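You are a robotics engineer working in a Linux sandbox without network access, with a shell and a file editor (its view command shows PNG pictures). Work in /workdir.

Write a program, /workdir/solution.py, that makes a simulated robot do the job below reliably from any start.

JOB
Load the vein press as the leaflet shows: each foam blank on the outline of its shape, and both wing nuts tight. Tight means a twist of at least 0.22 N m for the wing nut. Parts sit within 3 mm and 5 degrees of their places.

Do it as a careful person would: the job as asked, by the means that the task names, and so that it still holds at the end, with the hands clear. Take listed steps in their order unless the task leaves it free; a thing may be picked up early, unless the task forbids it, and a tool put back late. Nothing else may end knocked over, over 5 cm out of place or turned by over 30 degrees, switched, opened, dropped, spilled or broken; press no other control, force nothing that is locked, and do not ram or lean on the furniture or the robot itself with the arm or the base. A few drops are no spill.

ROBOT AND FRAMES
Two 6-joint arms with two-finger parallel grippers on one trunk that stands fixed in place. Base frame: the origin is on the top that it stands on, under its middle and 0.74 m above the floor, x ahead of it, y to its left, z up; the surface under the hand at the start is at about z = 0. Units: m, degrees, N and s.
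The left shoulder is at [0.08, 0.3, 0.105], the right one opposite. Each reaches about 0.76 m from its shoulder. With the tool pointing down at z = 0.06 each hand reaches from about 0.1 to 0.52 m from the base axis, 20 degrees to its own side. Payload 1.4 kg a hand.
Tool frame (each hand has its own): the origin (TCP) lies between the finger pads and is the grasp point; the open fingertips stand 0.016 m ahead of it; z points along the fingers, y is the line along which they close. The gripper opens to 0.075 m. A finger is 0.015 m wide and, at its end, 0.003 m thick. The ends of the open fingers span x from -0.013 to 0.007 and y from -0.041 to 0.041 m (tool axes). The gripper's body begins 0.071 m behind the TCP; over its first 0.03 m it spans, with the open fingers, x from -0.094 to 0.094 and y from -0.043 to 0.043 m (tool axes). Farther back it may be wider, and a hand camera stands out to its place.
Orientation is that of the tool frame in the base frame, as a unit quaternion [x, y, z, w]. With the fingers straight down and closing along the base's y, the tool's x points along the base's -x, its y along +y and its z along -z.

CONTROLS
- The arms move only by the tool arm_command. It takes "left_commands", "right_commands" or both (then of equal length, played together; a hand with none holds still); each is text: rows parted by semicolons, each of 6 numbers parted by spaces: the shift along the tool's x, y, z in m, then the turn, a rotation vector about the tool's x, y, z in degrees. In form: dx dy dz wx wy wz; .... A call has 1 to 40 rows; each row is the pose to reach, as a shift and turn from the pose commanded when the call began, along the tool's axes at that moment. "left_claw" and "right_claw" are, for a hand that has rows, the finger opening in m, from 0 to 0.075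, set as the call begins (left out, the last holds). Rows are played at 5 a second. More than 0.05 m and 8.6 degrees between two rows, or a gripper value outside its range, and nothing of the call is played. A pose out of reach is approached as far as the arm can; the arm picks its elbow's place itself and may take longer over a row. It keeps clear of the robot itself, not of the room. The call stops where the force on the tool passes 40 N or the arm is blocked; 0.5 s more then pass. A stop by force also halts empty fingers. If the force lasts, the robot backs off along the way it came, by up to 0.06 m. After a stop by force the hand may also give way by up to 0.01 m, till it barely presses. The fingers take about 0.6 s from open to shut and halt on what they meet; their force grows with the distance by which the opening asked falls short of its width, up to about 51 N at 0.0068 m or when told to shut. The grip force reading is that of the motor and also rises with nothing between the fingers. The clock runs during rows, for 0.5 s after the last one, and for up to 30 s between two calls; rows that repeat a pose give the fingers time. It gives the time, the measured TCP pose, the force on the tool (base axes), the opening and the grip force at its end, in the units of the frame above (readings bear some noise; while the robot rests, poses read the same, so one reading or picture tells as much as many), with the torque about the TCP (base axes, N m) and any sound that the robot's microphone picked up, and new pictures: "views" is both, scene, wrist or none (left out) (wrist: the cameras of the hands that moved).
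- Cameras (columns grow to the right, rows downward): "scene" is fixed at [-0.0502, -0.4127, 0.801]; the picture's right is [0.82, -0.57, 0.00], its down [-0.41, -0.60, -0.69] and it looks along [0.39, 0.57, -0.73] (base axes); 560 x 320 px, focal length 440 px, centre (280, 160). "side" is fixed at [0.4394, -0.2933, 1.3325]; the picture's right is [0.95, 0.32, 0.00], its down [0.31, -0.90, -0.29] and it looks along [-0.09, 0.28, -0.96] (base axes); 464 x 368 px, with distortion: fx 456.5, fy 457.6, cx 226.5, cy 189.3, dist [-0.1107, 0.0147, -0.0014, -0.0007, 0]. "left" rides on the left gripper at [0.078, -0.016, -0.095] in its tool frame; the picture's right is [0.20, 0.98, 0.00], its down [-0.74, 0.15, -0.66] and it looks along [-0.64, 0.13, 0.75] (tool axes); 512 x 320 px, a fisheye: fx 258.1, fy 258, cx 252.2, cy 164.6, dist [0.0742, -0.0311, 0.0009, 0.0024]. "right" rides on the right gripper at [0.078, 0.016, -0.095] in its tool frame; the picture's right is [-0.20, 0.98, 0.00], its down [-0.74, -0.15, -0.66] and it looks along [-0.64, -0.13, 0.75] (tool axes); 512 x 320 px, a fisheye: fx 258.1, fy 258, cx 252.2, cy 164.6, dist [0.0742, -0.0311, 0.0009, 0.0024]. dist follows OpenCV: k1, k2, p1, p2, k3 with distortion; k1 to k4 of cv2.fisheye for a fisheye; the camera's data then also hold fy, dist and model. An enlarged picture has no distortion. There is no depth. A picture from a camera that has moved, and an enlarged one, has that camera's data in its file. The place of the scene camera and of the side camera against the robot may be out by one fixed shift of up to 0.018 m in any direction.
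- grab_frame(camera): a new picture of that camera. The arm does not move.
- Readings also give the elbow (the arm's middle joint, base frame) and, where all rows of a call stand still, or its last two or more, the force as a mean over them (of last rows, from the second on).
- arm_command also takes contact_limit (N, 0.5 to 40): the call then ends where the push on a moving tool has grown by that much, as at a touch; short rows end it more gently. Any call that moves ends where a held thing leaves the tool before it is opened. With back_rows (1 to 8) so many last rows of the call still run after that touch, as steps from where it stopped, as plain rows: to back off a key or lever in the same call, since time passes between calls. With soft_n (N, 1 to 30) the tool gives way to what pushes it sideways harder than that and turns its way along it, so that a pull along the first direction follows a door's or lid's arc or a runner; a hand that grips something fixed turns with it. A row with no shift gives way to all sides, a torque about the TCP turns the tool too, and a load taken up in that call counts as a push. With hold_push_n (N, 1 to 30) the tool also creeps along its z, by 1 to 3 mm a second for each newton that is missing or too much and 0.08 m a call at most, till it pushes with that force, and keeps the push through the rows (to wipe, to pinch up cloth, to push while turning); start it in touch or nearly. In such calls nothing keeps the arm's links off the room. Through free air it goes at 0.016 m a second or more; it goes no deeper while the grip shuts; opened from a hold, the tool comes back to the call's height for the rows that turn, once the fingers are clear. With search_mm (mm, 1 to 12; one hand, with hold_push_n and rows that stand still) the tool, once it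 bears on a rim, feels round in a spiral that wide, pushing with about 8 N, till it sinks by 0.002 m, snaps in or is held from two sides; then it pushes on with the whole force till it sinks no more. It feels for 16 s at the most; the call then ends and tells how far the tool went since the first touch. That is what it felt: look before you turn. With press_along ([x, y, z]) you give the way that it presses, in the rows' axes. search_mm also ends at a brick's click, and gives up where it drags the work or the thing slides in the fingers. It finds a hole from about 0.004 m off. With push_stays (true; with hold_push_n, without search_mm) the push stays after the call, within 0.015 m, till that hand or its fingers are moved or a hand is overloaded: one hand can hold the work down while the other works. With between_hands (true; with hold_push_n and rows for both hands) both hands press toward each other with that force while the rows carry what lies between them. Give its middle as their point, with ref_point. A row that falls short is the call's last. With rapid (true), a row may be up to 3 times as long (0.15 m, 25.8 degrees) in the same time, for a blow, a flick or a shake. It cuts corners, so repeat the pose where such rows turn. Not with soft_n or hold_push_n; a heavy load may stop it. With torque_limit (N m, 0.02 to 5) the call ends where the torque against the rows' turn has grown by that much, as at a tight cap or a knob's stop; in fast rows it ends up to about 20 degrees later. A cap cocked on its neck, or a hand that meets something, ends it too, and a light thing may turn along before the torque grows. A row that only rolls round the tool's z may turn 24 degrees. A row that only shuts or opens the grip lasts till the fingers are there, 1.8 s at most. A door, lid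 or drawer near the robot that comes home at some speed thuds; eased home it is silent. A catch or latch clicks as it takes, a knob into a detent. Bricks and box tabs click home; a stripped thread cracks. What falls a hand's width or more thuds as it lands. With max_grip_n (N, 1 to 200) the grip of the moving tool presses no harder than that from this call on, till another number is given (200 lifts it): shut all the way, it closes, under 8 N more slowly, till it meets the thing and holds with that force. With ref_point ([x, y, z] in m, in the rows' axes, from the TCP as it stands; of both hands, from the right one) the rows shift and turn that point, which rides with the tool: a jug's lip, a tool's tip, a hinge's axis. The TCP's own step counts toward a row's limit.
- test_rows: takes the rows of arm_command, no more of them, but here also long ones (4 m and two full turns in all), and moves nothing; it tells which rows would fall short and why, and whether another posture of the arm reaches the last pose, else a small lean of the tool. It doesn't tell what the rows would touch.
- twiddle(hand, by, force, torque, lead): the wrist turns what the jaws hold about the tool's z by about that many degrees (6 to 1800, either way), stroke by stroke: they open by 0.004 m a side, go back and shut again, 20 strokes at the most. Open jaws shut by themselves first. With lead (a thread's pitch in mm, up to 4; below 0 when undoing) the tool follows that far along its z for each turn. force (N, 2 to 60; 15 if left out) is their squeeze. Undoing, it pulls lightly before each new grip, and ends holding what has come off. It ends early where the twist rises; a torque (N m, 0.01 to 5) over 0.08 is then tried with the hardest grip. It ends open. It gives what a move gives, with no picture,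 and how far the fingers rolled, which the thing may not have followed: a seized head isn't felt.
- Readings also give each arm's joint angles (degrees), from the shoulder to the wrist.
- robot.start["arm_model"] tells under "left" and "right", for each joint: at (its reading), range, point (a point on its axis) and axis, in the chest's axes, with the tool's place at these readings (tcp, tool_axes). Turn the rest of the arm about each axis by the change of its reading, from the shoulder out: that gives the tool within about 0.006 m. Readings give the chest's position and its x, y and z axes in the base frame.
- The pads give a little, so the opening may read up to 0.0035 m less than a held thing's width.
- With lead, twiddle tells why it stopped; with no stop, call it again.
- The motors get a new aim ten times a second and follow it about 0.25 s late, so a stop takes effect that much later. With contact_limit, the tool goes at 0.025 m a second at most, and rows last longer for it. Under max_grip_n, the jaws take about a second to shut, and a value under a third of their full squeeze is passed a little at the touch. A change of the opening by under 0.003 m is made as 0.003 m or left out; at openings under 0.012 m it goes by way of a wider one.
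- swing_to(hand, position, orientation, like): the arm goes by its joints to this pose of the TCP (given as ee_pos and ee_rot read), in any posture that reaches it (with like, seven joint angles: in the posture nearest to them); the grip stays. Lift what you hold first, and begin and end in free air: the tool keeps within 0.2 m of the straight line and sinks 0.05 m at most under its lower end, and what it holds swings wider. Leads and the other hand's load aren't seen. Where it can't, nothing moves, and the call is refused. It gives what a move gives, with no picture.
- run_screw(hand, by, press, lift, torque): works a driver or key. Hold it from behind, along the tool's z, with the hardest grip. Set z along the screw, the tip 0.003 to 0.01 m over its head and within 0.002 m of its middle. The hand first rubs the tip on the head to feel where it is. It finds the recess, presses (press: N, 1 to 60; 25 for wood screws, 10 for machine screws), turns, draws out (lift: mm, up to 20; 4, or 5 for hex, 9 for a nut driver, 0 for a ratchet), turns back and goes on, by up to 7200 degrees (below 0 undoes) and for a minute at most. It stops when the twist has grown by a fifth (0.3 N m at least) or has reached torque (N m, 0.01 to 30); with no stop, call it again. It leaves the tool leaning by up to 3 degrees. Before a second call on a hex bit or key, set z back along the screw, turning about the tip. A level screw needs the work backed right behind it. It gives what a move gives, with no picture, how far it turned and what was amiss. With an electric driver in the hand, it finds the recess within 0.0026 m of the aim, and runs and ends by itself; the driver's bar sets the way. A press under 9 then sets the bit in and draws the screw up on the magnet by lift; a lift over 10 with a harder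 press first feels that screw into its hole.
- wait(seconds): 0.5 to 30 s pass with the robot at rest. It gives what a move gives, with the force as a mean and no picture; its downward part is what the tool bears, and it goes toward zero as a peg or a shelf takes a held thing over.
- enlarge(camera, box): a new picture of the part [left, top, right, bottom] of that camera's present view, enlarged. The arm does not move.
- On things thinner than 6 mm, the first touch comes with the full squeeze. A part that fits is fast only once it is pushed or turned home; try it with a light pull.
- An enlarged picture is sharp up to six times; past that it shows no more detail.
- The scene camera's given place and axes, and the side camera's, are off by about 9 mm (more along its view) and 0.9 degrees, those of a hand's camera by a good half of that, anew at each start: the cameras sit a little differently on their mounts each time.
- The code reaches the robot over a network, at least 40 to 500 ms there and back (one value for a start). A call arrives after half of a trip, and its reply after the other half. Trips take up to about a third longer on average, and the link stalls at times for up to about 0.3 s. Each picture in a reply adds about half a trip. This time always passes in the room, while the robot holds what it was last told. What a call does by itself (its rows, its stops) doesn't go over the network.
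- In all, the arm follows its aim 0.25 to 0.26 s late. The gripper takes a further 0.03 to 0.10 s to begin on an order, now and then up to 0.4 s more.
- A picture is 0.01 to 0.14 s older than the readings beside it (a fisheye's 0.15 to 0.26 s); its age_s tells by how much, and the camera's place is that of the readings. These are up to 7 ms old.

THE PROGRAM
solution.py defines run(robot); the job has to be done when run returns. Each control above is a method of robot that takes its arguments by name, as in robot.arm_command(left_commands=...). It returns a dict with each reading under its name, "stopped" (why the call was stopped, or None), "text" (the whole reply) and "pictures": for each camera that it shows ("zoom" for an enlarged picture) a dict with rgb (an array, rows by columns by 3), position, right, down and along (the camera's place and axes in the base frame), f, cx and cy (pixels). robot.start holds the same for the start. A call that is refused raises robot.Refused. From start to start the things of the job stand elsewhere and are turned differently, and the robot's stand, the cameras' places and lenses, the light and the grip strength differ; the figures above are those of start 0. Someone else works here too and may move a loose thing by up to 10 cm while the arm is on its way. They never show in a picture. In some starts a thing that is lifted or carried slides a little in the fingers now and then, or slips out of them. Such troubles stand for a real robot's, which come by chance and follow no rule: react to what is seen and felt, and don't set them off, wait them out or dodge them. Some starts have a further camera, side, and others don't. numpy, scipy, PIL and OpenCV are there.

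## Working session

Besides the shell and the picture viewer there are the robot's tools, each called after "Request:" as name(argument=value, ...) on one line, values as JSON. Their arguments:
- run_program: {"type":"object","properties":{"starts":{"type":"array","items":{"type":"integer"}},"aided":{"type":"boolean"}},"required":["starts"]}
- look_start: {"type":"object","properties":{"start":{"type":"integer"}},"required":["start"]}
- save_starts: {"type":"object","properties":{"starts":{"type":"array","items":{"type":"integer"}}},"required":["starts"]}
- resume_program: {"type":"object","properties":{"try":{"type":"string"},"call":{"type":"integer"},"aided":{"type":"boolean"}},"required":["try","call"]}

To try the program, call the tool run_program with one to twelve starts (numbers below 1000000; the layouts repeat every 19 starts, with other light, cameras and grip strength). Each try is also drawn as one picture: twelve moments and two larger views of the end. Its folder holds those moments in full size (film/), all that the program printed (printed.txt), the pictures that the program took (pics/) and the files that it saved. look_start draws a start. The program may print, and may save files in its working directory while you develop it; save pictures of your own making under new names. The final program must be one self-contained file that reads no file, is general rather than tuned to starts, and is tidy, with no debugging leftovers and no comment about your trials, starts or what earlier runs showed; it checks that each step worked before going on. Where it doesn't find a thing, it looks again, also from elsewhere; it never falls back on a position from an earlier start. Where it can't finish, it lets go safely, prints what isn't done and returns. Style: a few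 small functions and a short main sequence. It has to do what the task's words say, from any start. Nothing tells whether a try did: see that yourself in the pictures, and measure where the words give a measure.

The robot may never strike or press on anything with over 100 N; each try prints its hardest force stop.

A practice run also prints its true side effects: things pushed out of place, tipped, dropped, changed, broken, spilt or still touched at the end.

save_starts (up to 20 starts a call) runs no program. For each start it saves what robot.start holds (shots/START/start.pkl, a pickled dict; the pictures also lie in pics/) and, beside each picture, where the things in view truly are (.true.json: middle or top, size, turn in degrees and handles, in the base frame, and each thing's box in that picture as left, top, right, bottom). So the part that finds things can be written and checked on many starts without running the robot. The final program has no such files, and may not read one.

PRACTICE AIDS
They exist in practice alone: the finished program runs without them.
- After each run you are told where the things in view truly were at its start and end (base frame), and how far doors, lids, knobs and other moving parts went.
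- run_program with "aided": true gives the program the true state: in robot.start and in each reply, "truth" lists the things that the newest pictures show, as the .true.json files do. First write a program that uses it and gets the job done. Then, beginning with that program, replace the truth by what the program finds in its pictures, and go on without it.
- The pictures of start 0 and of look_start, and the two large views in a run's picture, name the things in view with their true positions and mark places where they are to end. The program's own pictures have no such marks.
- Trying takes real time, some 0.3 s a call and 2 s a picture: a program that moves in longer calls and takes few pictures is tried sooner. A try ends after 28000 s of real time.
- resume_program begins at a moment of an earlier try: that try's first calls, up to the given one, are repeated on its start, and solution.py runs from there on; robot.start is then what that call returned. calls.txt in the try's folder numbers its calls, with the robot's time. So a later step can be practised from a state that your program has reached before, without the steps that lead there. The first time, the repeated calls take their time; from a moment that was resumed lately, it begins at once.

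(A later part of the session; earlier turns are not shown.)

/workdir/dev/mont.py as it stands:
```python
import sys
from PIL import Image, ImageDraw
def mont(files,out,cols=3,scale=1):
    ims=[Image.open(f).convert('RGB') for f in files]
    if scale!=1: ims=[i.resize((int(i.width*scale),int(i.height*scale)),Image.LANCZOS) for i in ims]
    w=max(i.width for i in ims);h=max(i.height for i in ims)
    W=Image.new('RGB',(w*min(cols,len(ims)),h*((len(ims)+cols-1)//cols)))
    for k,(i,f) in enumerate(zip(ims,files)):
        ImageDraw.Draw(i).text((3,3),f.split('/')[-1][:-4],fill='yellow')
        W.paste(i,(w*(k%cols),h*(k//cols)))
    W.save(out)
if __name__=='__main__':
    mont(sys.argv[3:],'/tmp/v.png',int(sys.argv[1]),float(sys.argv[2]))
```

```bash
cd /workdir/runs/035_start20; sed -n '1,/to be found/p' log.txt | cut -c1-190 | sed -n '14,140p'
```

```text
   #29 r wide leaf blank q1.00 moved [ 0.3  0.1 -0.3  0.   6.4  0.8] err [-0.6  8.  -0.5  0. ]
   #29 l wide petal blank q1.00 moved [-0.1 -0.2 -0.   4.5 -1.3  0.4] err [ 0.5  7.6 -0.7 -0.1]
   #29 l wide washer q1.00 moved [-0.   0.1 -2.2 -2.3 -3.5 -1. ] err [ 1.9  7.5 -0.4 36.8]
   #29 r wide wing nut q0.70 moved [ 0.7  2.5 -1.6 -2.7  0.4 -5.3] err [ -0.7   6.2  -0.5 -10.5]
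   #29 l wide wing nut q0.33 moved [-0.  0.  0. -0. -0. -0.] err [ 0.1  7.7 -0.8  0.2]
offsets [array([-0.8,  0.1, -0.8, -0.7, -0.4,  1.3]), array([ 0. ,  1. , -1.7, -0.3,  0.4,  0.4])]
   board (array([358., 101.,   0.]), -90, 0.0, array([-0. ,  7.7, -4.5,  0. ]))
   press base (array([338.,  97.,   9.]), -90, 0.6, array([0., 0., 0., 0.]))
   teal mould (array([362., 319.,   9.]), -89, 1.7, array([ 1.2,  6.8, -0.2,  0.1]))
   blue mould (array([204., 203.,   8.]), 114, 2.9, array([-0.3,  4.3, -0.3,  0.4]))
   cream mould (array([456., 318.,   9.]), -89, 1.8, array([-0.2,  4.9, -0. ,  0.1]))
   clamp bar (array([463., 103.,   9.]), -89, 0.0, array([-0.4,  4.7,  0.1,  0.1]))
   leaf blank (array([374., -69.,  17.]), -90, 0.0, array([-0.8,  3.9, -0.3, -0.1]))
   petal blank (array([285., -69.,  17.]), -90, 0.0, array([ 0.6,  4.1, -0.6, -0.3]))
   washer (array([474., -66.,   9.]), -3, 0.0, array([ 2.4,  3.1, -0.3, 37.8]))
   washer (array([473., -66.,   9.]), 9, 0.0, array([ 1.6,  3.5, -0.3, 49.3]))
   wing nut (array([ 459., -216.,   17.]), -114, 0.0, array([-0.4,  2.5, -0.3, -8. ]))
   wing nut (array([229., -58.,  17.]), -63, 0.0, array([-0.2,  4.2, -0.8,  0.1]))
== checkpoint survey call 29 t 54.3
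plan teal mould left 1.0 [  0.  170.    0.   -0.6   0.   20. ] press base
   #32 l zoom teal mould q0.85 moved [-0.1  0.1 -0.  -0.1  0.   0.2] err [ 1.4  4.  -0.2 -0.3]
   #33 l zoom teal mould q1.00 moved [-0.2 -0.1  0.1  0.   0.1  0.2] err [ 2.2  4.3 -0.1 -0.2]
   #35 l zoom teal mould q0.82 moved [-0.1  0.1  0.3 -1.4 -0.5 -0. ] err [ 2.1  5.  -0.1 -0.1]
   #36 l zoom teal mould q1.00 moved [-0.  -0.1  0.   0.   0.1  0.1] err [ 2.4  5.1 -0.1 -0.1]
gripped 0.0555 53.6 [-0.2 -0.1  0.1  0.1 -0.  -0.6]
   #42 l zoom teal mould q1.00 moved [ 0.1  0.  -0.  -0.   0.   0. ] err [ 1.4  4.9 -0.1 -0.2]
   #43 l zoom teal mould q1.00 moved [ 0.1 -0.1  0.   0.   0.1 -0. ] err [ 1.5  4.9 -0.1 -0.2]
   #48 l zoom press base q0.88 moved [-0.2 -0.7  0.2 -2.6  0.5  1.2] err [0. 0. 0. 0.]
   #49 l zoom press base q0.82 moved [ 0.1 -0.1  0.   0.1  0.1  0.3] err [ 0. -0.  0.  0.]
   #50 l zoom teal mould q1.00 moved [ 0.1  0.1 -0.  -0.1  0.  -0. ] err [-0.4  0.2 -0.6 -0.1]
   #51 l zoom teal mould q1.00 moved [-0.  -0.1  0.   0.   0.   0. ] err [-0.4  0.1 -0.5 -0.1]
   #53 l zoom teal mould q1.00 moved [ 0.1  0.1  0.  -0.   0.1 -0.1] err [-0.1 -0.8 -0.5  0.1]
   #54 l zoom teal mould q1.00 moved [-0.2 -0.1 -0.   0.  -0.1  0.1] err [-0.1 -0.8 -0.4  0. ]
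   #57 REPORT teal mould believed [  0.2   0.2 105.1  -0.3   0.1] true [  0.   0. 105.   0.   0.]
down 72 [ 0.1 -0.1 -0.  -0.3 -0.   0.8] [0.9, -0.9, -0.9]
down 58 [-0.2 -0.1 -0.  -0.6  0.7  0. ] [-0.4, -0.5, -0.5]
down 44 [-0.3 -0.3 -0.  -0.9  0.5 -2.1] [0.8, -1.5, 1.0]
down 30 [-0.3 -0.3  0.1 -0.6  0.1 -1.2] [0.1, -0.3, -1.1]
down 16 [-0.4 -0.2  0.1 -1.1  0.6 -1.9] [0.1, 0.2, -0.8]
down -1 [-0.3 -0.3 -0.  -1.   0.  -1.3] [-0.3, -0.6, -1.4]
   #64 REPORT teal mould believed [ 0.8  0.1 21.5  0.1  0.4] true [-1.  0. 21.  0.  0.]
   #68 l zoom teal mould q0.98 moved [-0.  -0.1 -0.  -0.9  0.   0.5] err [-0.  -0.6  0.   0. ]
   #69 l zoom teal mould q1.00 moved [-0.  -0.1  0.   0.2 -0.   0.1] err [ 0.  -0.6  0.  -0. ]
placed [-0.  -0.1 -0.  -0.1 -0.1  0. ]
== checkpoint teal1 call 69 t 145.9
plan leaf blank left 3.2 [ 16.7 159.2  -3.   -9.6   0.6  14.9] teal mould
   #72 l zoom leaf blank q0.99 moved [ 0.  -0.   0.1 -0.1  0.1  0.3] err [-3.3 -2.7 -0.8 -0.4]
   #75 l zoom leaf blank q1.00 moved [ 0.  -0.1  0.   0.   0.4  0.9] err [-3.1 -2.6 -0.8 -0.4]
gripped 0.0444 32.7 [-0.2 -0.2  0.3 -1.9  0.6 -1.3]
   #81 l zoom leaf blank q1.00 moved [-0.1 -0.   0.1 -0.3  0.1  0.3] err [-1.3 -0.7  0.8 -0.1]
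   #85 l zoom press base q0.94 moved [-0.1 -0.2 -0.1  1.8  0.1  0. ] err [-0. -0.  0.  0.]
   #86 l zoom press base q1.00 moved [ 0.1 -0.4  0.   1.   0.  -0. ] err [0. 0. 0. 0.]
   #87 l zoom teal mould q1.00 moved [-0.   0.   0.1  0.2 -0.1 -0.3] err [-0.1 -0.9 -0.1  0.1]
   #88 l zoom leaf blank q1.00 moved [-0.3 -0.3  0.1 -0.1  0.  -0.1] err [-0.3  0.9  2.1  0. ]
   #90 l zoom press base q0.91 moved [ 0.  -0.1  0.   1.   1.1  0.9] err [ 0.  0. -0.  0.]
   #91 l zoom press base q0.73 moved [-0.1  0.4  0.  -0.2  0.  -0.5] err [0. 0. 0. 0.]
   #92 l zoom teal mould q0.97 moved [-0.  -0.1  0.1  0.2 -0.1 -0.1] err [-0.2 -1.  -0.2  0.1]
   #93 l zoom teal mould q1.00 moved [-0.   0.1 -0.1  0.  -0.1 -0.3] err [-0.1 -1.  -0.2  0.1]
   #94 l zoom leaf blank q1.00 moved [ 0.2 -0.1 -0.2 -0.3 -0.   0.2] err [ 0.1  1.4  1.3 -0.2]
   #97 REPORT leaf blank believed [ 1.  -2.7 32.8  0.   0.2] true [ 2. -2. 31.  0.  1.]
   #99 REPORT leaf blank believed [ 1.  -1.6 32.6  0.5  0.2] true [ 2. -1. 31.  1.  1.]
   #103 l zoom leaf blank q1.00 moved [ 0.   0.1 -0.  -0.3  0.2  0.6] err [-1.9  0.3 -0.6 -0.5]
   #104 l zoom teal mould q1.00 moved [-0.3  0.2 -0.1 -1.3 -1.6 -0.6] err [-0.2 -1.  -0.3  0. ]
   #105 l zoom teal mould q1.00 moved [-0.  -0.1 -0.   0.2 -0.   0. ] err [-0.2 -1.  -0.3  0. ]
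placed [-0.   0.   0.6  1.9  0.8  0.4]
plan leaf blank left 3.5 [  0.  170.    0.   -7.6   0.   17. ] teal mould
   #108 l zoom leaf blank q0.98 moved [ 0.1  0.   0.1 -0.1  0.2  0.4] err [-1.8 -1.1 -0.7 -0.9]
   #110 l zoom leaf blank q0.98 moved [ 0.   0.   0.3 -0.2  0.6 -0.1] err [-1.5 -1.2 -0.7 -0.7]
gripped 0.0435 31.9 [ 0.   0.   0.  -0.4 -0.4 -1.2]
   #116 l zoom leaf blank q0.99 moved [-0.2  0.1  0.2 -0.2  0.1  0.4] err [-1.   0.6  0.3 -0.2]
   #120 l zoom press base q0.96 moved [ 0.1  0.1 -0.  -0.2  0.1 -0.1] err [-0.  0. -0.  0.]
   #121 l zoom press base q1.00 moved [-0.  -0.2  0.1  0.1  0.   0.7] err [-0.  0.  0.  0.]
   #122 l zoom teal mould q1.00 moved [-0.  -0.  -0.  -0.  -0.  -0.3] err [-0.3 -0.8 -0.3  0.1]
   #123 l zoom teal mould q1.00 moved [-0.   0.  -0.   0.  -0.  -0.1] err [-0.3 -0.8 -0.3  0.1]
   #124 l zoom leaf blank q1.00 moved [-0.4  0.1  0.2 -0.1  0.   0.1] err [-0.5  0.3  1.3  0.2]
   #129 l zoom press base q0.81 moved [ 0.1 -0.1 -0.2  1.1  0.   0.3] err [0. 0. 0. 0.]
   #130 l zoom press base q0.74 moved [-0.   0.1 -0.  -0.  -0.  -0.4] err [0. 0. 0. 0.]
   #131 l zoom teal mould q0.99 moved [-0.  -0.   0.  -0.1 -0.1  0. ] err [-0.3 -0.8 -0.3  0.1]
   #132 l zoom teal mould q1.00 moved [-0.1  0.  -0.1  0.  -0.1 -0.1] err [-0.2 -0.8 -0.3  0.1]
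   #133 l zoom leaf blank q1.00 moved [ 0.5 -0.1 -0.1  0.1 -0.  -0.1] err [-0.3  0.3  1.1  0.3]
   #136 REPORT leaf blank believed [ 1.1 -1.9 32.  -0.   0.2] true [ 2. -2. 31.  0.  1.]
   #138 REPORT leaf blank believed [ 1.9 -1.9 30.3  0.1  0.3] true [ 2. -2. 30.  0.  0.]
   #142 l zoom leaf blank q0.99 moved [0.1 0.2 0.1 0.2 0.2 0.4] err [-1.2  0.4 -0.7 -0.2]
   #143 l zoom teal mould q1.00 moved [-0.3  0.1  0.1 -1.2 -1.7 -0.5] err [-0.3 -0.8 -0.3  0.1]
   #144 l zoom teal mould q1.00 moved [ 0.   0.1 -0.1 -0.  -0.1 -0.2] err [-0.3 -0.8 -0.3  0.1]
placed [ 0.1 -0.1 -0.2  2.   0.7  0.5]
plan leaf blank left 2.5 [  0.  180.    0.   -5.5   0.   16. ] teal mould
   #147 l zoom leaf blank q0.99 moved [0.  0.1 0.  0.  0.1 0.4] err [-0.1 -0.6 -0.7 -0.3]
   #149 l zoom leaf blank q1.00 moved [ 0.1  0.   0.2 -0.4  0.4  0.4] err [ 0.  -0.5 -0.7 -0.2]
gripped 0.0435 32.4 [-0.  -0.1  0.1 -0.1  0.3 -0.7]
   #158 l zoom leaf blank q0.98 moved [-0.4 -0.1  0.1  0.1  0.1  0.1] err [-1.7  1.   0.9 -0.2]
   #162 l zoom press base q0.99 moved [ 0.   0.  -0.1  0.1  0.1 -0.1] err [0. 0. 0. 0.]
   #164 l zoom teal mould q1.00 moved [-0.   0.1  0.  -0.3 -0.  -0.2] err [-0.3 -0.8 -0.3  0.1]
   #166 l zoom leaf blank q0.97 moved [-0.3 -0.   0.1  0.   0.   0. ] err [-0.   0.4  1.2 -0.1]
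   #169 l zoom press base q0.95 moved [-0.1 -0.1  0.   0.3 -0.2  0.1] err [-0.  0.  0.  0.]
   #170 l zoom press base q0.68 moved [-0.   0.   0.  -0.  -0.  -0.2] err [0. 0. 0. 0.]
   #171 l zoom teal mould q1.00 moved [-0.   0.   0.1 -0.2 -0.1  0.1] err [-0.3 -0.7 -0.3  0.1]
   #172 l zoom teal mould q1.00 moved [-0.1 -0.  -0.1  0.  -0.1  0. ] err [-0.3 -0.7 -0.3  0.1]
   #173 l zoom leaf blank q0.92 moved [ 0.5 -0.2 -0.1  0.2  0.  -0.2] err [0.4 0.3 1.4 0.1]
   #176 REPORT leaf blank believed [ 0.2 -2.  31.8  0.1  0.1] true [ 0. -2. 31.  0.  1.]
   #178 REPORT leaf blank believed [ 1.  -1.5 30.7  0.2  0.3] true [ 0. -1. 30.  0.  1.]
   #182 l zoom leaf blank q1.00 moved [ 0.1  0.3  0.5  0.8 -0.2  0.2] err [-2.6  0.  -0.7 -0. ]
   #183 l zoom teal mould q1.00 moved [-0.4  0.2 -0.2 -0.9 -2.4 -0.5] err [-0.4 -0.7 -0.3  0. ]
   #184 l zoom teal mould q1.00 moved [-0.   0.  -0.1  0.  -0.1 -0.2] err [-0.4 -0.7 -0.3  0. ]
placed [ 0.1 -0.   0.2  0.2  1.1  0.5]
== checkpoint leaf5 call 184 t 290.2
plan cream mould left 1.0 [  0.  170.    0.   -0.6   0.   20. ] press base
   #187 l zoom cream mould q0.96 moved [-0.   0.1 -0.  -0.1  0.1  0.2] err [ 1.7  1.5  1.8 -0.1]
   #188 l zoom cream mould q1.00 moved [ 0.2 -0.2  0.1  0.1  0.1  0.1] err [ 1.2  1.8  1.8 -0. ]
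   #190 l zoom cream mould q0.97 moved [ 0.1  0.2  0.2 -3.1  0.   0.3] err [1.  3.1 1.8 0.1]
   #191 l zoom cream mould q1.00 moved [ 0.   0.  -0.1  2.4 -0.  -0.1] err [0.8 0.7 1.7 0. ]
gripped 0.0555 54.3 [-0.1  0.  -0.2  0.  -0.2  1.1]
   #200 l zoom cream mould q0.95 moved [-0.1  0.  -0.   0.   0.   0. ] err [-1.1  0.2  2.4 -0. ]
   #201 l zoom cream mould q1.00 moved [-0. -0. -0.  0. -0. -0.] err [-1.1  0.1  2.4 -0. ]
   #206 l zoom press base q0.95 moved [ 0.   0.  -0.1 -0.3  0.2  0.4] err [0. 0. 0. 0.]
   #207 l zoom press base q0.83 moved [-0.  -0.   0.   0.   0.1  0.1] err [0. 0. 0. 0.]
   #208 l zoom cream mould q0.89 moved [ 0.4 -0.1  0.  -2.5  0.1  0. ] err [-0.2  2.3  0.1 -0. ]
   #209 l zoom cream mould q1.00 moved [-0.5 -0.4 -0.1  0.2 -0.2  0.3] err [-0.3  2.2  0.4 -0.1]
   #213 l zoom cream mould q0.90 moved [ 0.3  0.6  0.1 -0.3  0.1 -0.4] err [-0.5  2.5  0.2  0.3]
   #214 l zoom cream mould q1.00 moved [-0.  -0.2 -0.   2.5 -0.   0.1] err [-0.5 -0.1  0.3  0.3]
   #219 REPORT cream mould believed [  1.   -0.2 105.7  -0.1   0.2] true [  0.   0. 105.   0.   0.]
down 55 [ 0.2  0.1  0.   0.7 -0.4 -0.6] [-0.6, 0.2, -1.7]
down 41 [-0.2 -0.2 -0.1 -0.5  0.4 -1.6] [0.5, -0.5, -1.9]
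down 27 [-0.2 -0.1 -0.3 -0.2  0.4 -1.2] [0.5, 0.1, -1.4]
down 13 [-0.2 -0.2 -0.1 -0.7  0.5 -0.8] [0.1, -0.2, -1.5]
down -1 [-0.3 -0.2 -0.1 -1.3  0.6 -1.3] [1.2, -0.6, -1.4]
   #225 REPORT cream mould believed [ 1.1  0.7 38.5  0.2  0.4] true [ 0.  1. 38.  0.  0.]
```

```bash
cd /workdir/runs; for s in 20 22 25; do sed -n '/plan petal/,/to be found/p' 035_start$s/log.txt | cut -c1-170 | head -20; done; grep -n -E '^ *(23[6-9]|24[0-4]) ' 035_start20/calls.txt | cut -c1-260; ls 035_start20/ov | sed -n '50,80p' | tr '\n' ' '
```

```text
plan petal blank left 1.0 [  0.  170.    0.   13.4   0.   14.5] cream mould
   #233 l zoom petal blank q0.98 moved [-0.  -0.1  0.1 -0.3  0.   0.5] err [-2.2 -0.4 -1.5 -0.1]
   #236 l zoom petal blank q0.97 moved [ 0.  -0.2  0.1  0.2  0.5  0.8] err [-2.   0.  -1.5 -0.1]
  # 242 arm_command stopped in row 2 (left hand): the held thing left the tool; the commanded pose is now the measured one 
TROUBLE stopped in row 2 (left hand): the held thing left the tool; the commanded pose is now the measured one
== checkpoint trouble242 call 242 t 394.7
   #248 r wide petal blank q0.08 moved [ 0. -0. -0.  0.  0.  0.] err [  30.  -445.  -171.5 -115.1]
   #249 r zoom petal blank q0.01 moved [ 0. -0. -0.  0.  0.  0.] err [  30.  -445.  -171.5 -115.1]
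TROUBLE the petal blank is not where it was
== checkpoint trouble249 call 249 t 404.7
TROUBLE the petal blank is not to be found
plan petal blank left 1.2 [ 18.8 179.   -0.   15.5  -0.3  13.5] cream mould
   #191 l zoom petal blank q0.98 moved [ 0.  -0.2  0.  -0.2  0.1  0.5] err [ 0.5 -1.6 -0.8  0.2]
   #194 l zoom petal blank q0.98 moved [ 0.  -0.1  0.1 -1.   0.7  0.5] err [ 0.7 -0.7 -0.8  0.3]
  # 197 arm_command stopped in row 3 (left hand): the held thing left the tool; the commanded pose is now the measured one 
TROUBLE stopped in row 3 (left hand): the held thing left the tool; the commanded pose is now the measured one
== checkpoint trouble197 call 197 t 371.2
   #202 l wide petal blank q0.05 moved [ 0.  0. -0.  0.  0.  0.] err [  18.7  -17.7  -93.8 -109.7]
   #203 l zoom petal blank q0.04 moved [ 0.  0. -0.  0.  0.  0.] err [  18.7  -17.7  -93.8 -109.7]
TROUBLE the petal blank is not where it was
== checkpoint trouble203 call 203 t 377.9
TROUBLE the petal blank is not to be found
plan petal blank left 0.0 [  0.  180.    0.   15.5   0.   13.5] cream mould
   #249 l zoom petal blank q1.00 moved [ 0.  -0.1  0.  -0.2  0.   0.5] err [-0.7 -2.5 -1.  -0. ]
   #251 l zoom petal blank q1.00 moved [ 0.1 -0.2  0.1 -0.3  1.2  0.8] err [-0.1 -1.9 -1.   0. ]
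  # 257 arm_command stopped in row 1 (left hand): the held thing left the tool; the commanded pose is now the measured one 
TROUBLE stopped in row 1 (left hand): the held thing left the tool; the commanded pose is now the measured one
== checkpoint trouble257 call 257 t 441.8
   #262 l wide petal blank q0.07 moved [-0.  0.  0.  0. -0.  0.] err [  -4.1  -11.9  -99.1 -118. ]
   #263 l zoom petal blank q0.17 moved [-0.  0.  0.  0. -0.  0.] err [  -4.1  -11.9  -99.1 -118. ]
TROUBLE the petal blank is not where it was
== checkpoint trouble263 call 263 t 448.3
TROUBLE the petal blank is not to be found
236:236 378.5 s enlarge
237:237 381.8 s arm_command
238:238 384.8 s arm_command
239:239 387.7 s arm_command
240:240 390.7 s arm_command
241:241 393.7 s arm_command
242:242 394.7 s arm_command
243:243 395.9 s arm_command
244:244 396.7 s swing_to
0129.jpg 0130.jpg 0131.jpg 0132.jpg 0133.jpg 0141.jpg 0142.jpg 0143.jpg 0144.jpg 0146.jpg 0147.jpg 0149.jpg 0157.jpg 0158.jpg 0161.jpg 0162.jpg 0163.jpg 0164.jpg 0165.jpg 0166.jpg 0169.jpg 0170.jpg 0171.jpg 0172.jpg 0173.jpg 0181.jpg 0182.jpg 0183.jpg 0184.jpg 0186.jpg 0187.jpg 
```

```bash
cd /workdir/runs; grep -h -A12 -E 'plan (leaf|petal)' 01[4-6]*/log.txt | grep -E 'gripped|plan' | cut -c1-150; python3 ../dev/mont.py 3 0.8 035_start20/ov/0081.jpg 035_start20/ov/0094.jpg 035_start20/ov/0103.jpg 035_start20/ov/0236.jpg 035_start20/ov/0090.jpg 035_start20/ov/0091.jpg; ls 035_start20/pics | sed -n '150,175p' | tr '\n' ' '
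```

```text
plan leaf blank left 2.2 [ 17.8 169.1  -1.6  -7.6   0.1  15.5] teal mould
gripped 0.0447 5.8 [ 0.  -0.   0.  -1.8 -0.2 -0.6]
plan leaf blank left 2.2 [ 17.8 169.1  -1.6  -7.6   0.1  15.5] teal mould
gripped 0.0449 6.5 [ 0.1  0.3 -0.   0.3 -0.7  0.6]
plan leaf blank left 2.2 [ 17.8 169.1  -1.6  -7.6   0.1  14.5] teal mould
gripped 0.0447 5.8 [-0.4 -0.2 -0.  -1.8  1.1 -1.9]
plan petal blank left 1.0 [  0.  170.    0.   13.4   0.   14.5] cream mould
gripped 0.0423 3.6 [ 0.   0.   0.1 -0.   0.4  0.6]
124_zoom.png 125_zoom.json 125_zoom.png 127_left.json 127_left.png 128_zoom.json 128_zoom.png 130_zoom.json 130_zoom.png 136_left.json 136_left.png 137_zoom.json 137_zoom.png 140_left.json 140_left.png 141_zoom.json 141_zoom.png 142_zoom.json 142_zoom.png 143_zoom.json 143_zoom.png 144_zoom.json 144_zoom.png 145_zoom.json 145_zoom.png 151_zoom.json 
```

View /tmp/v.png

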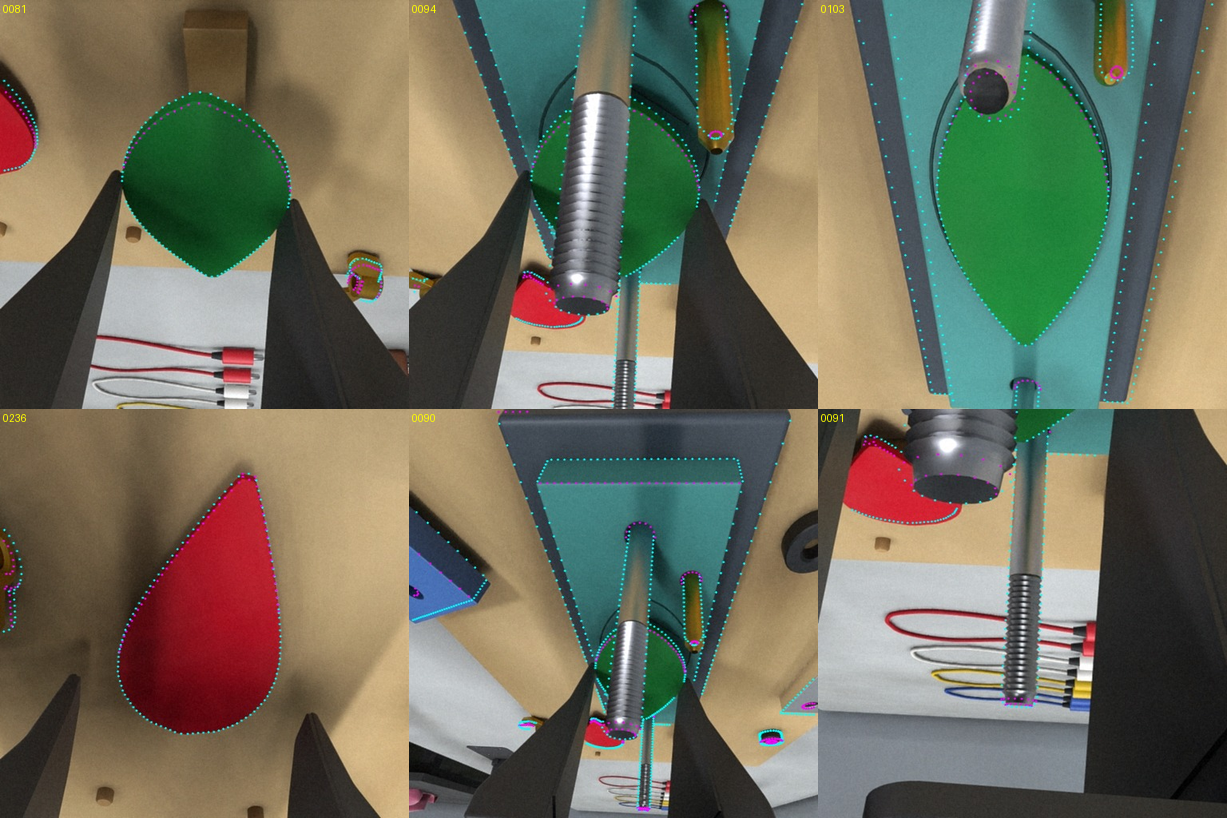

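```bash
cd /workdir/runs; sed -n '/^offsets/,/checkpoint teal/p' 035_start25/log.txt | cut -c1-150 | grep -v checkpoint | awk 'NR<=13 || !/zoom teal/ || /q0.[0-7]/' | head -75
```

```text
offsets [array([-2.1, -0.3, -0. , -1.1, -2.2, -2.2]), array([ 0.1,  0.7, -1.7, -1. , -1. , -1.1])]
   board (array([306., 203.,   0.]), 91, 0.0, array([ 6.4,  2.8, -4.4,  1. ]))
   press base (array([287., 204.,   9.]), -89, 0.6, array([0., 0., 0., 0.]))
   teal mould (array([308., 421.,   9.]), -89, 1.4, array([ 0.3,  1. , -0.5,  0. ]))
   blue mould (array([164., 478.,   9.]), -169, 0.2, array([-0.6,  0.6, -0.6, -0.1]))
   cream mould (array([403., 420.,   9.]), -89, 1.0, array([-0.1, -1.5, -0.3,  0.1]))
   clamp bar (array([382., 235.,   9.]), -89, 0.0, array([ 1. , -1.8, -0.1, -0.1]))
   leaf blank (array([324.,  34.,  17.]), -89, 0.0, array([-0.2, -0.7, -0.4,  0. ]))
   petal blank (array([234.,  32.,  17.]), -89, 0.0, array([-0.3, -0.8, -0.6, -0. ]))
   washer (array([435., 164.,   9.]), 2, 0.0, array([ 3.4, -1.3, -0.5, 62. ]))
   washer (array([427., 266.,   9.]), -2, 0.0, array([ 2. , -0.5, -0.6, 60.3]))
   wing nut (array([154., 131.,  17.]), 42, 0.0, array([-0.5, -2.5, -1. ,  0.9]))
   wing nut (array([157., 190.,  17.]), 90, 0.0, array([-0.8, -1.5, -1.4,  1.3]))
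plan teal mould left 1.0 [  0.  170.    0.   -0.6   0.   20. ] press base
gripped 0.0555 59.1 [-0.   0.1 -0.1  0.3  1.4 -1.2]
   #48 l zoom press base q0.83 moved [ 0.  -0.   0.  -0.1  0.1  0.2] err [ 0. -0. -0.  0.]
   #57 REPORT teal mould believed [  0.3   0.1 105.3   0.3   0.1] true [  2.   0. 106.   0.   1.]
down 72 [-1.  -0.5  0.2 -2.2  0.6 -7.3] [0.1, 0.5, 2.5]
TROUBLE the teal mould does not go down
   #63 l zoom press base q0.80 moved [ 0.1 -0.   0.  -0.1  0.1  0.2] err [ 0.  0. -0.  0.]
   #72 REPORT teal mould believed [  0.2   0.1 105.2   0.1   0.1] true [  2.   0. 105.   0.   1.]
down 72 [-0.9 -0.5  0.3 -1.8  1.1 -7.4] [-0.3, -1.6, 3.3]
TROUBLE the teal mould does not go down
   #78 l zoom press base q0.80 moved [ 0.  -0.   0.  -0.2  0.1  0.4] err [ 0. -0.  0.  0.]
   #89 REPORT teal mould believed [ -0.9  -2.2 105.5  -0.    0.1] true [  1.  -2. 106.   0.   1.]
down 72 [-0.8 -0.5  0.3 -2.2  0.3 -7.2] [-0.9, 0.2, 4.2]
TROUBLE the teal mould does not go down
   #106 REPORT teal mould believed [212.  100.2  11.9  -1.1   0.6] true [214.  97.   8.  -1.   1.]
   #108 REPORT teal mould believed [212.8  99.3  10.7  -1.1   0.5] true [214.  97.   7.  -1.   0.]
   #111 l wide teal mould q0.98 moved [-0.1 -1.  -0.  -0.6 -1.2  3.9] err [ 0.8  2.3  1.  -0.1]
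placed [-0.6 -0.5 -0.2  1.2 -0.3  0.1]
plan teal mould left 1.0 [  0.  170.    0.   -0.6   0.   20. ] press base
gripped 0.0555 58.8 [ 0.2 -0.2  0.1  0.1  0.   0.7]
   #145 l zoom press base q0.80 moved [ 0.  -0.   0.  -0.   0.   0.1] err [0. 0. 0. 0.]
   #155 REPORT teal mould believed [  0.2   0.1 104.9   0.1   0. ] true [  1.   0. 105.   0.   1.]
down 72 [-0.  -0.1  0.2 -0.1  0.7 -0.7] [-0.6, -0.9, -0.9]
down 58 [ 0.  -0.2 -0.1 -0.2  0.4 -0.6] [-0.8, 0.7, -1.7]
down 44 [-0.  -0.2  0.   0.3  0.5 -1.1] [1.5, -1.4, -0.7]
down 30 [-0.1 -0.2  0.1 -0.5  0.3 -0.9] [0.1, -0.4, -1.3]
down 16 [-0.  -0.3  0.2 -0.1  0.4 -0.3] [-0.9, 0.2, -2.3]
down -1 [-0.3 -0.3  0.2 -1.   0.7 -1.9] [-0.6, 0.1, -0.8]
   #162 REPORT teal mould believed [ 0.7  0.8 22.1 -0.2  0.5] true [ 0.  0. 23.  0.  1.]
placed [ 0. -0.  0.  0. -0. -0.]
```

```bash
cd /workdir/runs; sed -n '/^gripped/,/TROUBLE/p' 035_start25/log.txt | head -12 | cut -c1-150; ls 035_start25/ov | sed -n '8,22p' | tr '\n' ' '; cd 035_start25/ov; python3 /workdir/dev/mont.py 3 0.8 0047.jpg 0048.jpg 0049.jpg 0050.jpg 0053.jpg 0054.jpg
```

```text
gripped 0.0555 59.1 [-0.   0.1 -0.1  0.3  1.4 -1.2]
   #43 l zoom teal mould q1.00 moved [-0.2 -0.  -0.  -0.3 -0.   0.1] err [-1.   2.3  0.1  0.3]
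   #44 l zoom teal mould q1.00 moved [ 0.3 -0.1  0.   0.   0.1 -0. ] err [-0.9  2.3  0.1  0.3]
   #48 l zoom press base q0.83 moved [ 0.  -0.   0.  -0.1  0.1  0.2] err [ 0. -0. -0.  0.]
   #49 l zoom teal mould q1.00 moved [ 0.  -0.2 -0.1 -0.  -0.   0.3] err [ 0.7  3.3  0.3 -0.1]
   #50 l zoom teal mould q1.00 moved [ 0.   0.2  0.  -0.   0.1 -0.4] err [ 0.7  3.3 -0.1 -0.1]
   #52 l zoom teal mould q1.00 moved [ 0.  -0.3 -0.   0.1 -0.   0.4] err [ 0.6  2.8 -0.2  0.1]
   #53 l zoom teal mould q1.00 moved [-0.1  0.3  0.  -0.   0.  -0.4] err [ 0.6  2.7 -0.7  0.1]
   #57 REPORT teal mould believed [  0.3   0.1 105.3   0.3   0.1] true [  2.   0. 106.   0.   1.]
down 72 [-1.  -0.5  0.2 -2.2  0.6 -7.3] [0.1, 0.5, 2.5]
TROUBLE the teal mould does not go down
gripped 0.0555 58.8 [ 0.2 -0.2  0.1  0.1  0.   0.7]
0043.jpg 0044.jpg 0047.jpg 0048.jpg 0049.jpg 0050.jpg 0052.jpg 0053.jpg 0062.jpg 0063.jpg 0064.jpg 0065.jpg 0067.jpg 0068.jpg 0077.jpg Traceback (most recent call last):
  File "/workdir/dev/mont.py", line 13, in <module>
    mont(sys.argv[3:],'/tmp/v.png',int(sys.argv[1]),float(sys.argv[2]))
    ~~~~^^^^^^^^^^^^^^^^^^^^^^^^^^^^^^^^^^^^^^^^^^^^^^^^^^^^^^^^^^^^^^^
  File "/workdir/dev/mont.py", line 4, in mont
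    ims=[Image.open(f).convert('RGB') for f in files]
         ~~~~~~~~~~^^^
    fp = builtins.open(filename, "rb")
FileNotFoundError: [Errno 2] No such file or directory: '0054.jpg'
```

```bash
cd /workdir/runs/035_start25/ov; python3 /workdir/dev/mont.py 3 0.9 0047.jpg 0048.jpg 0049.jpg 0050.jpg 0052.jpg 0053.jpg
```

```text
(no output)
```

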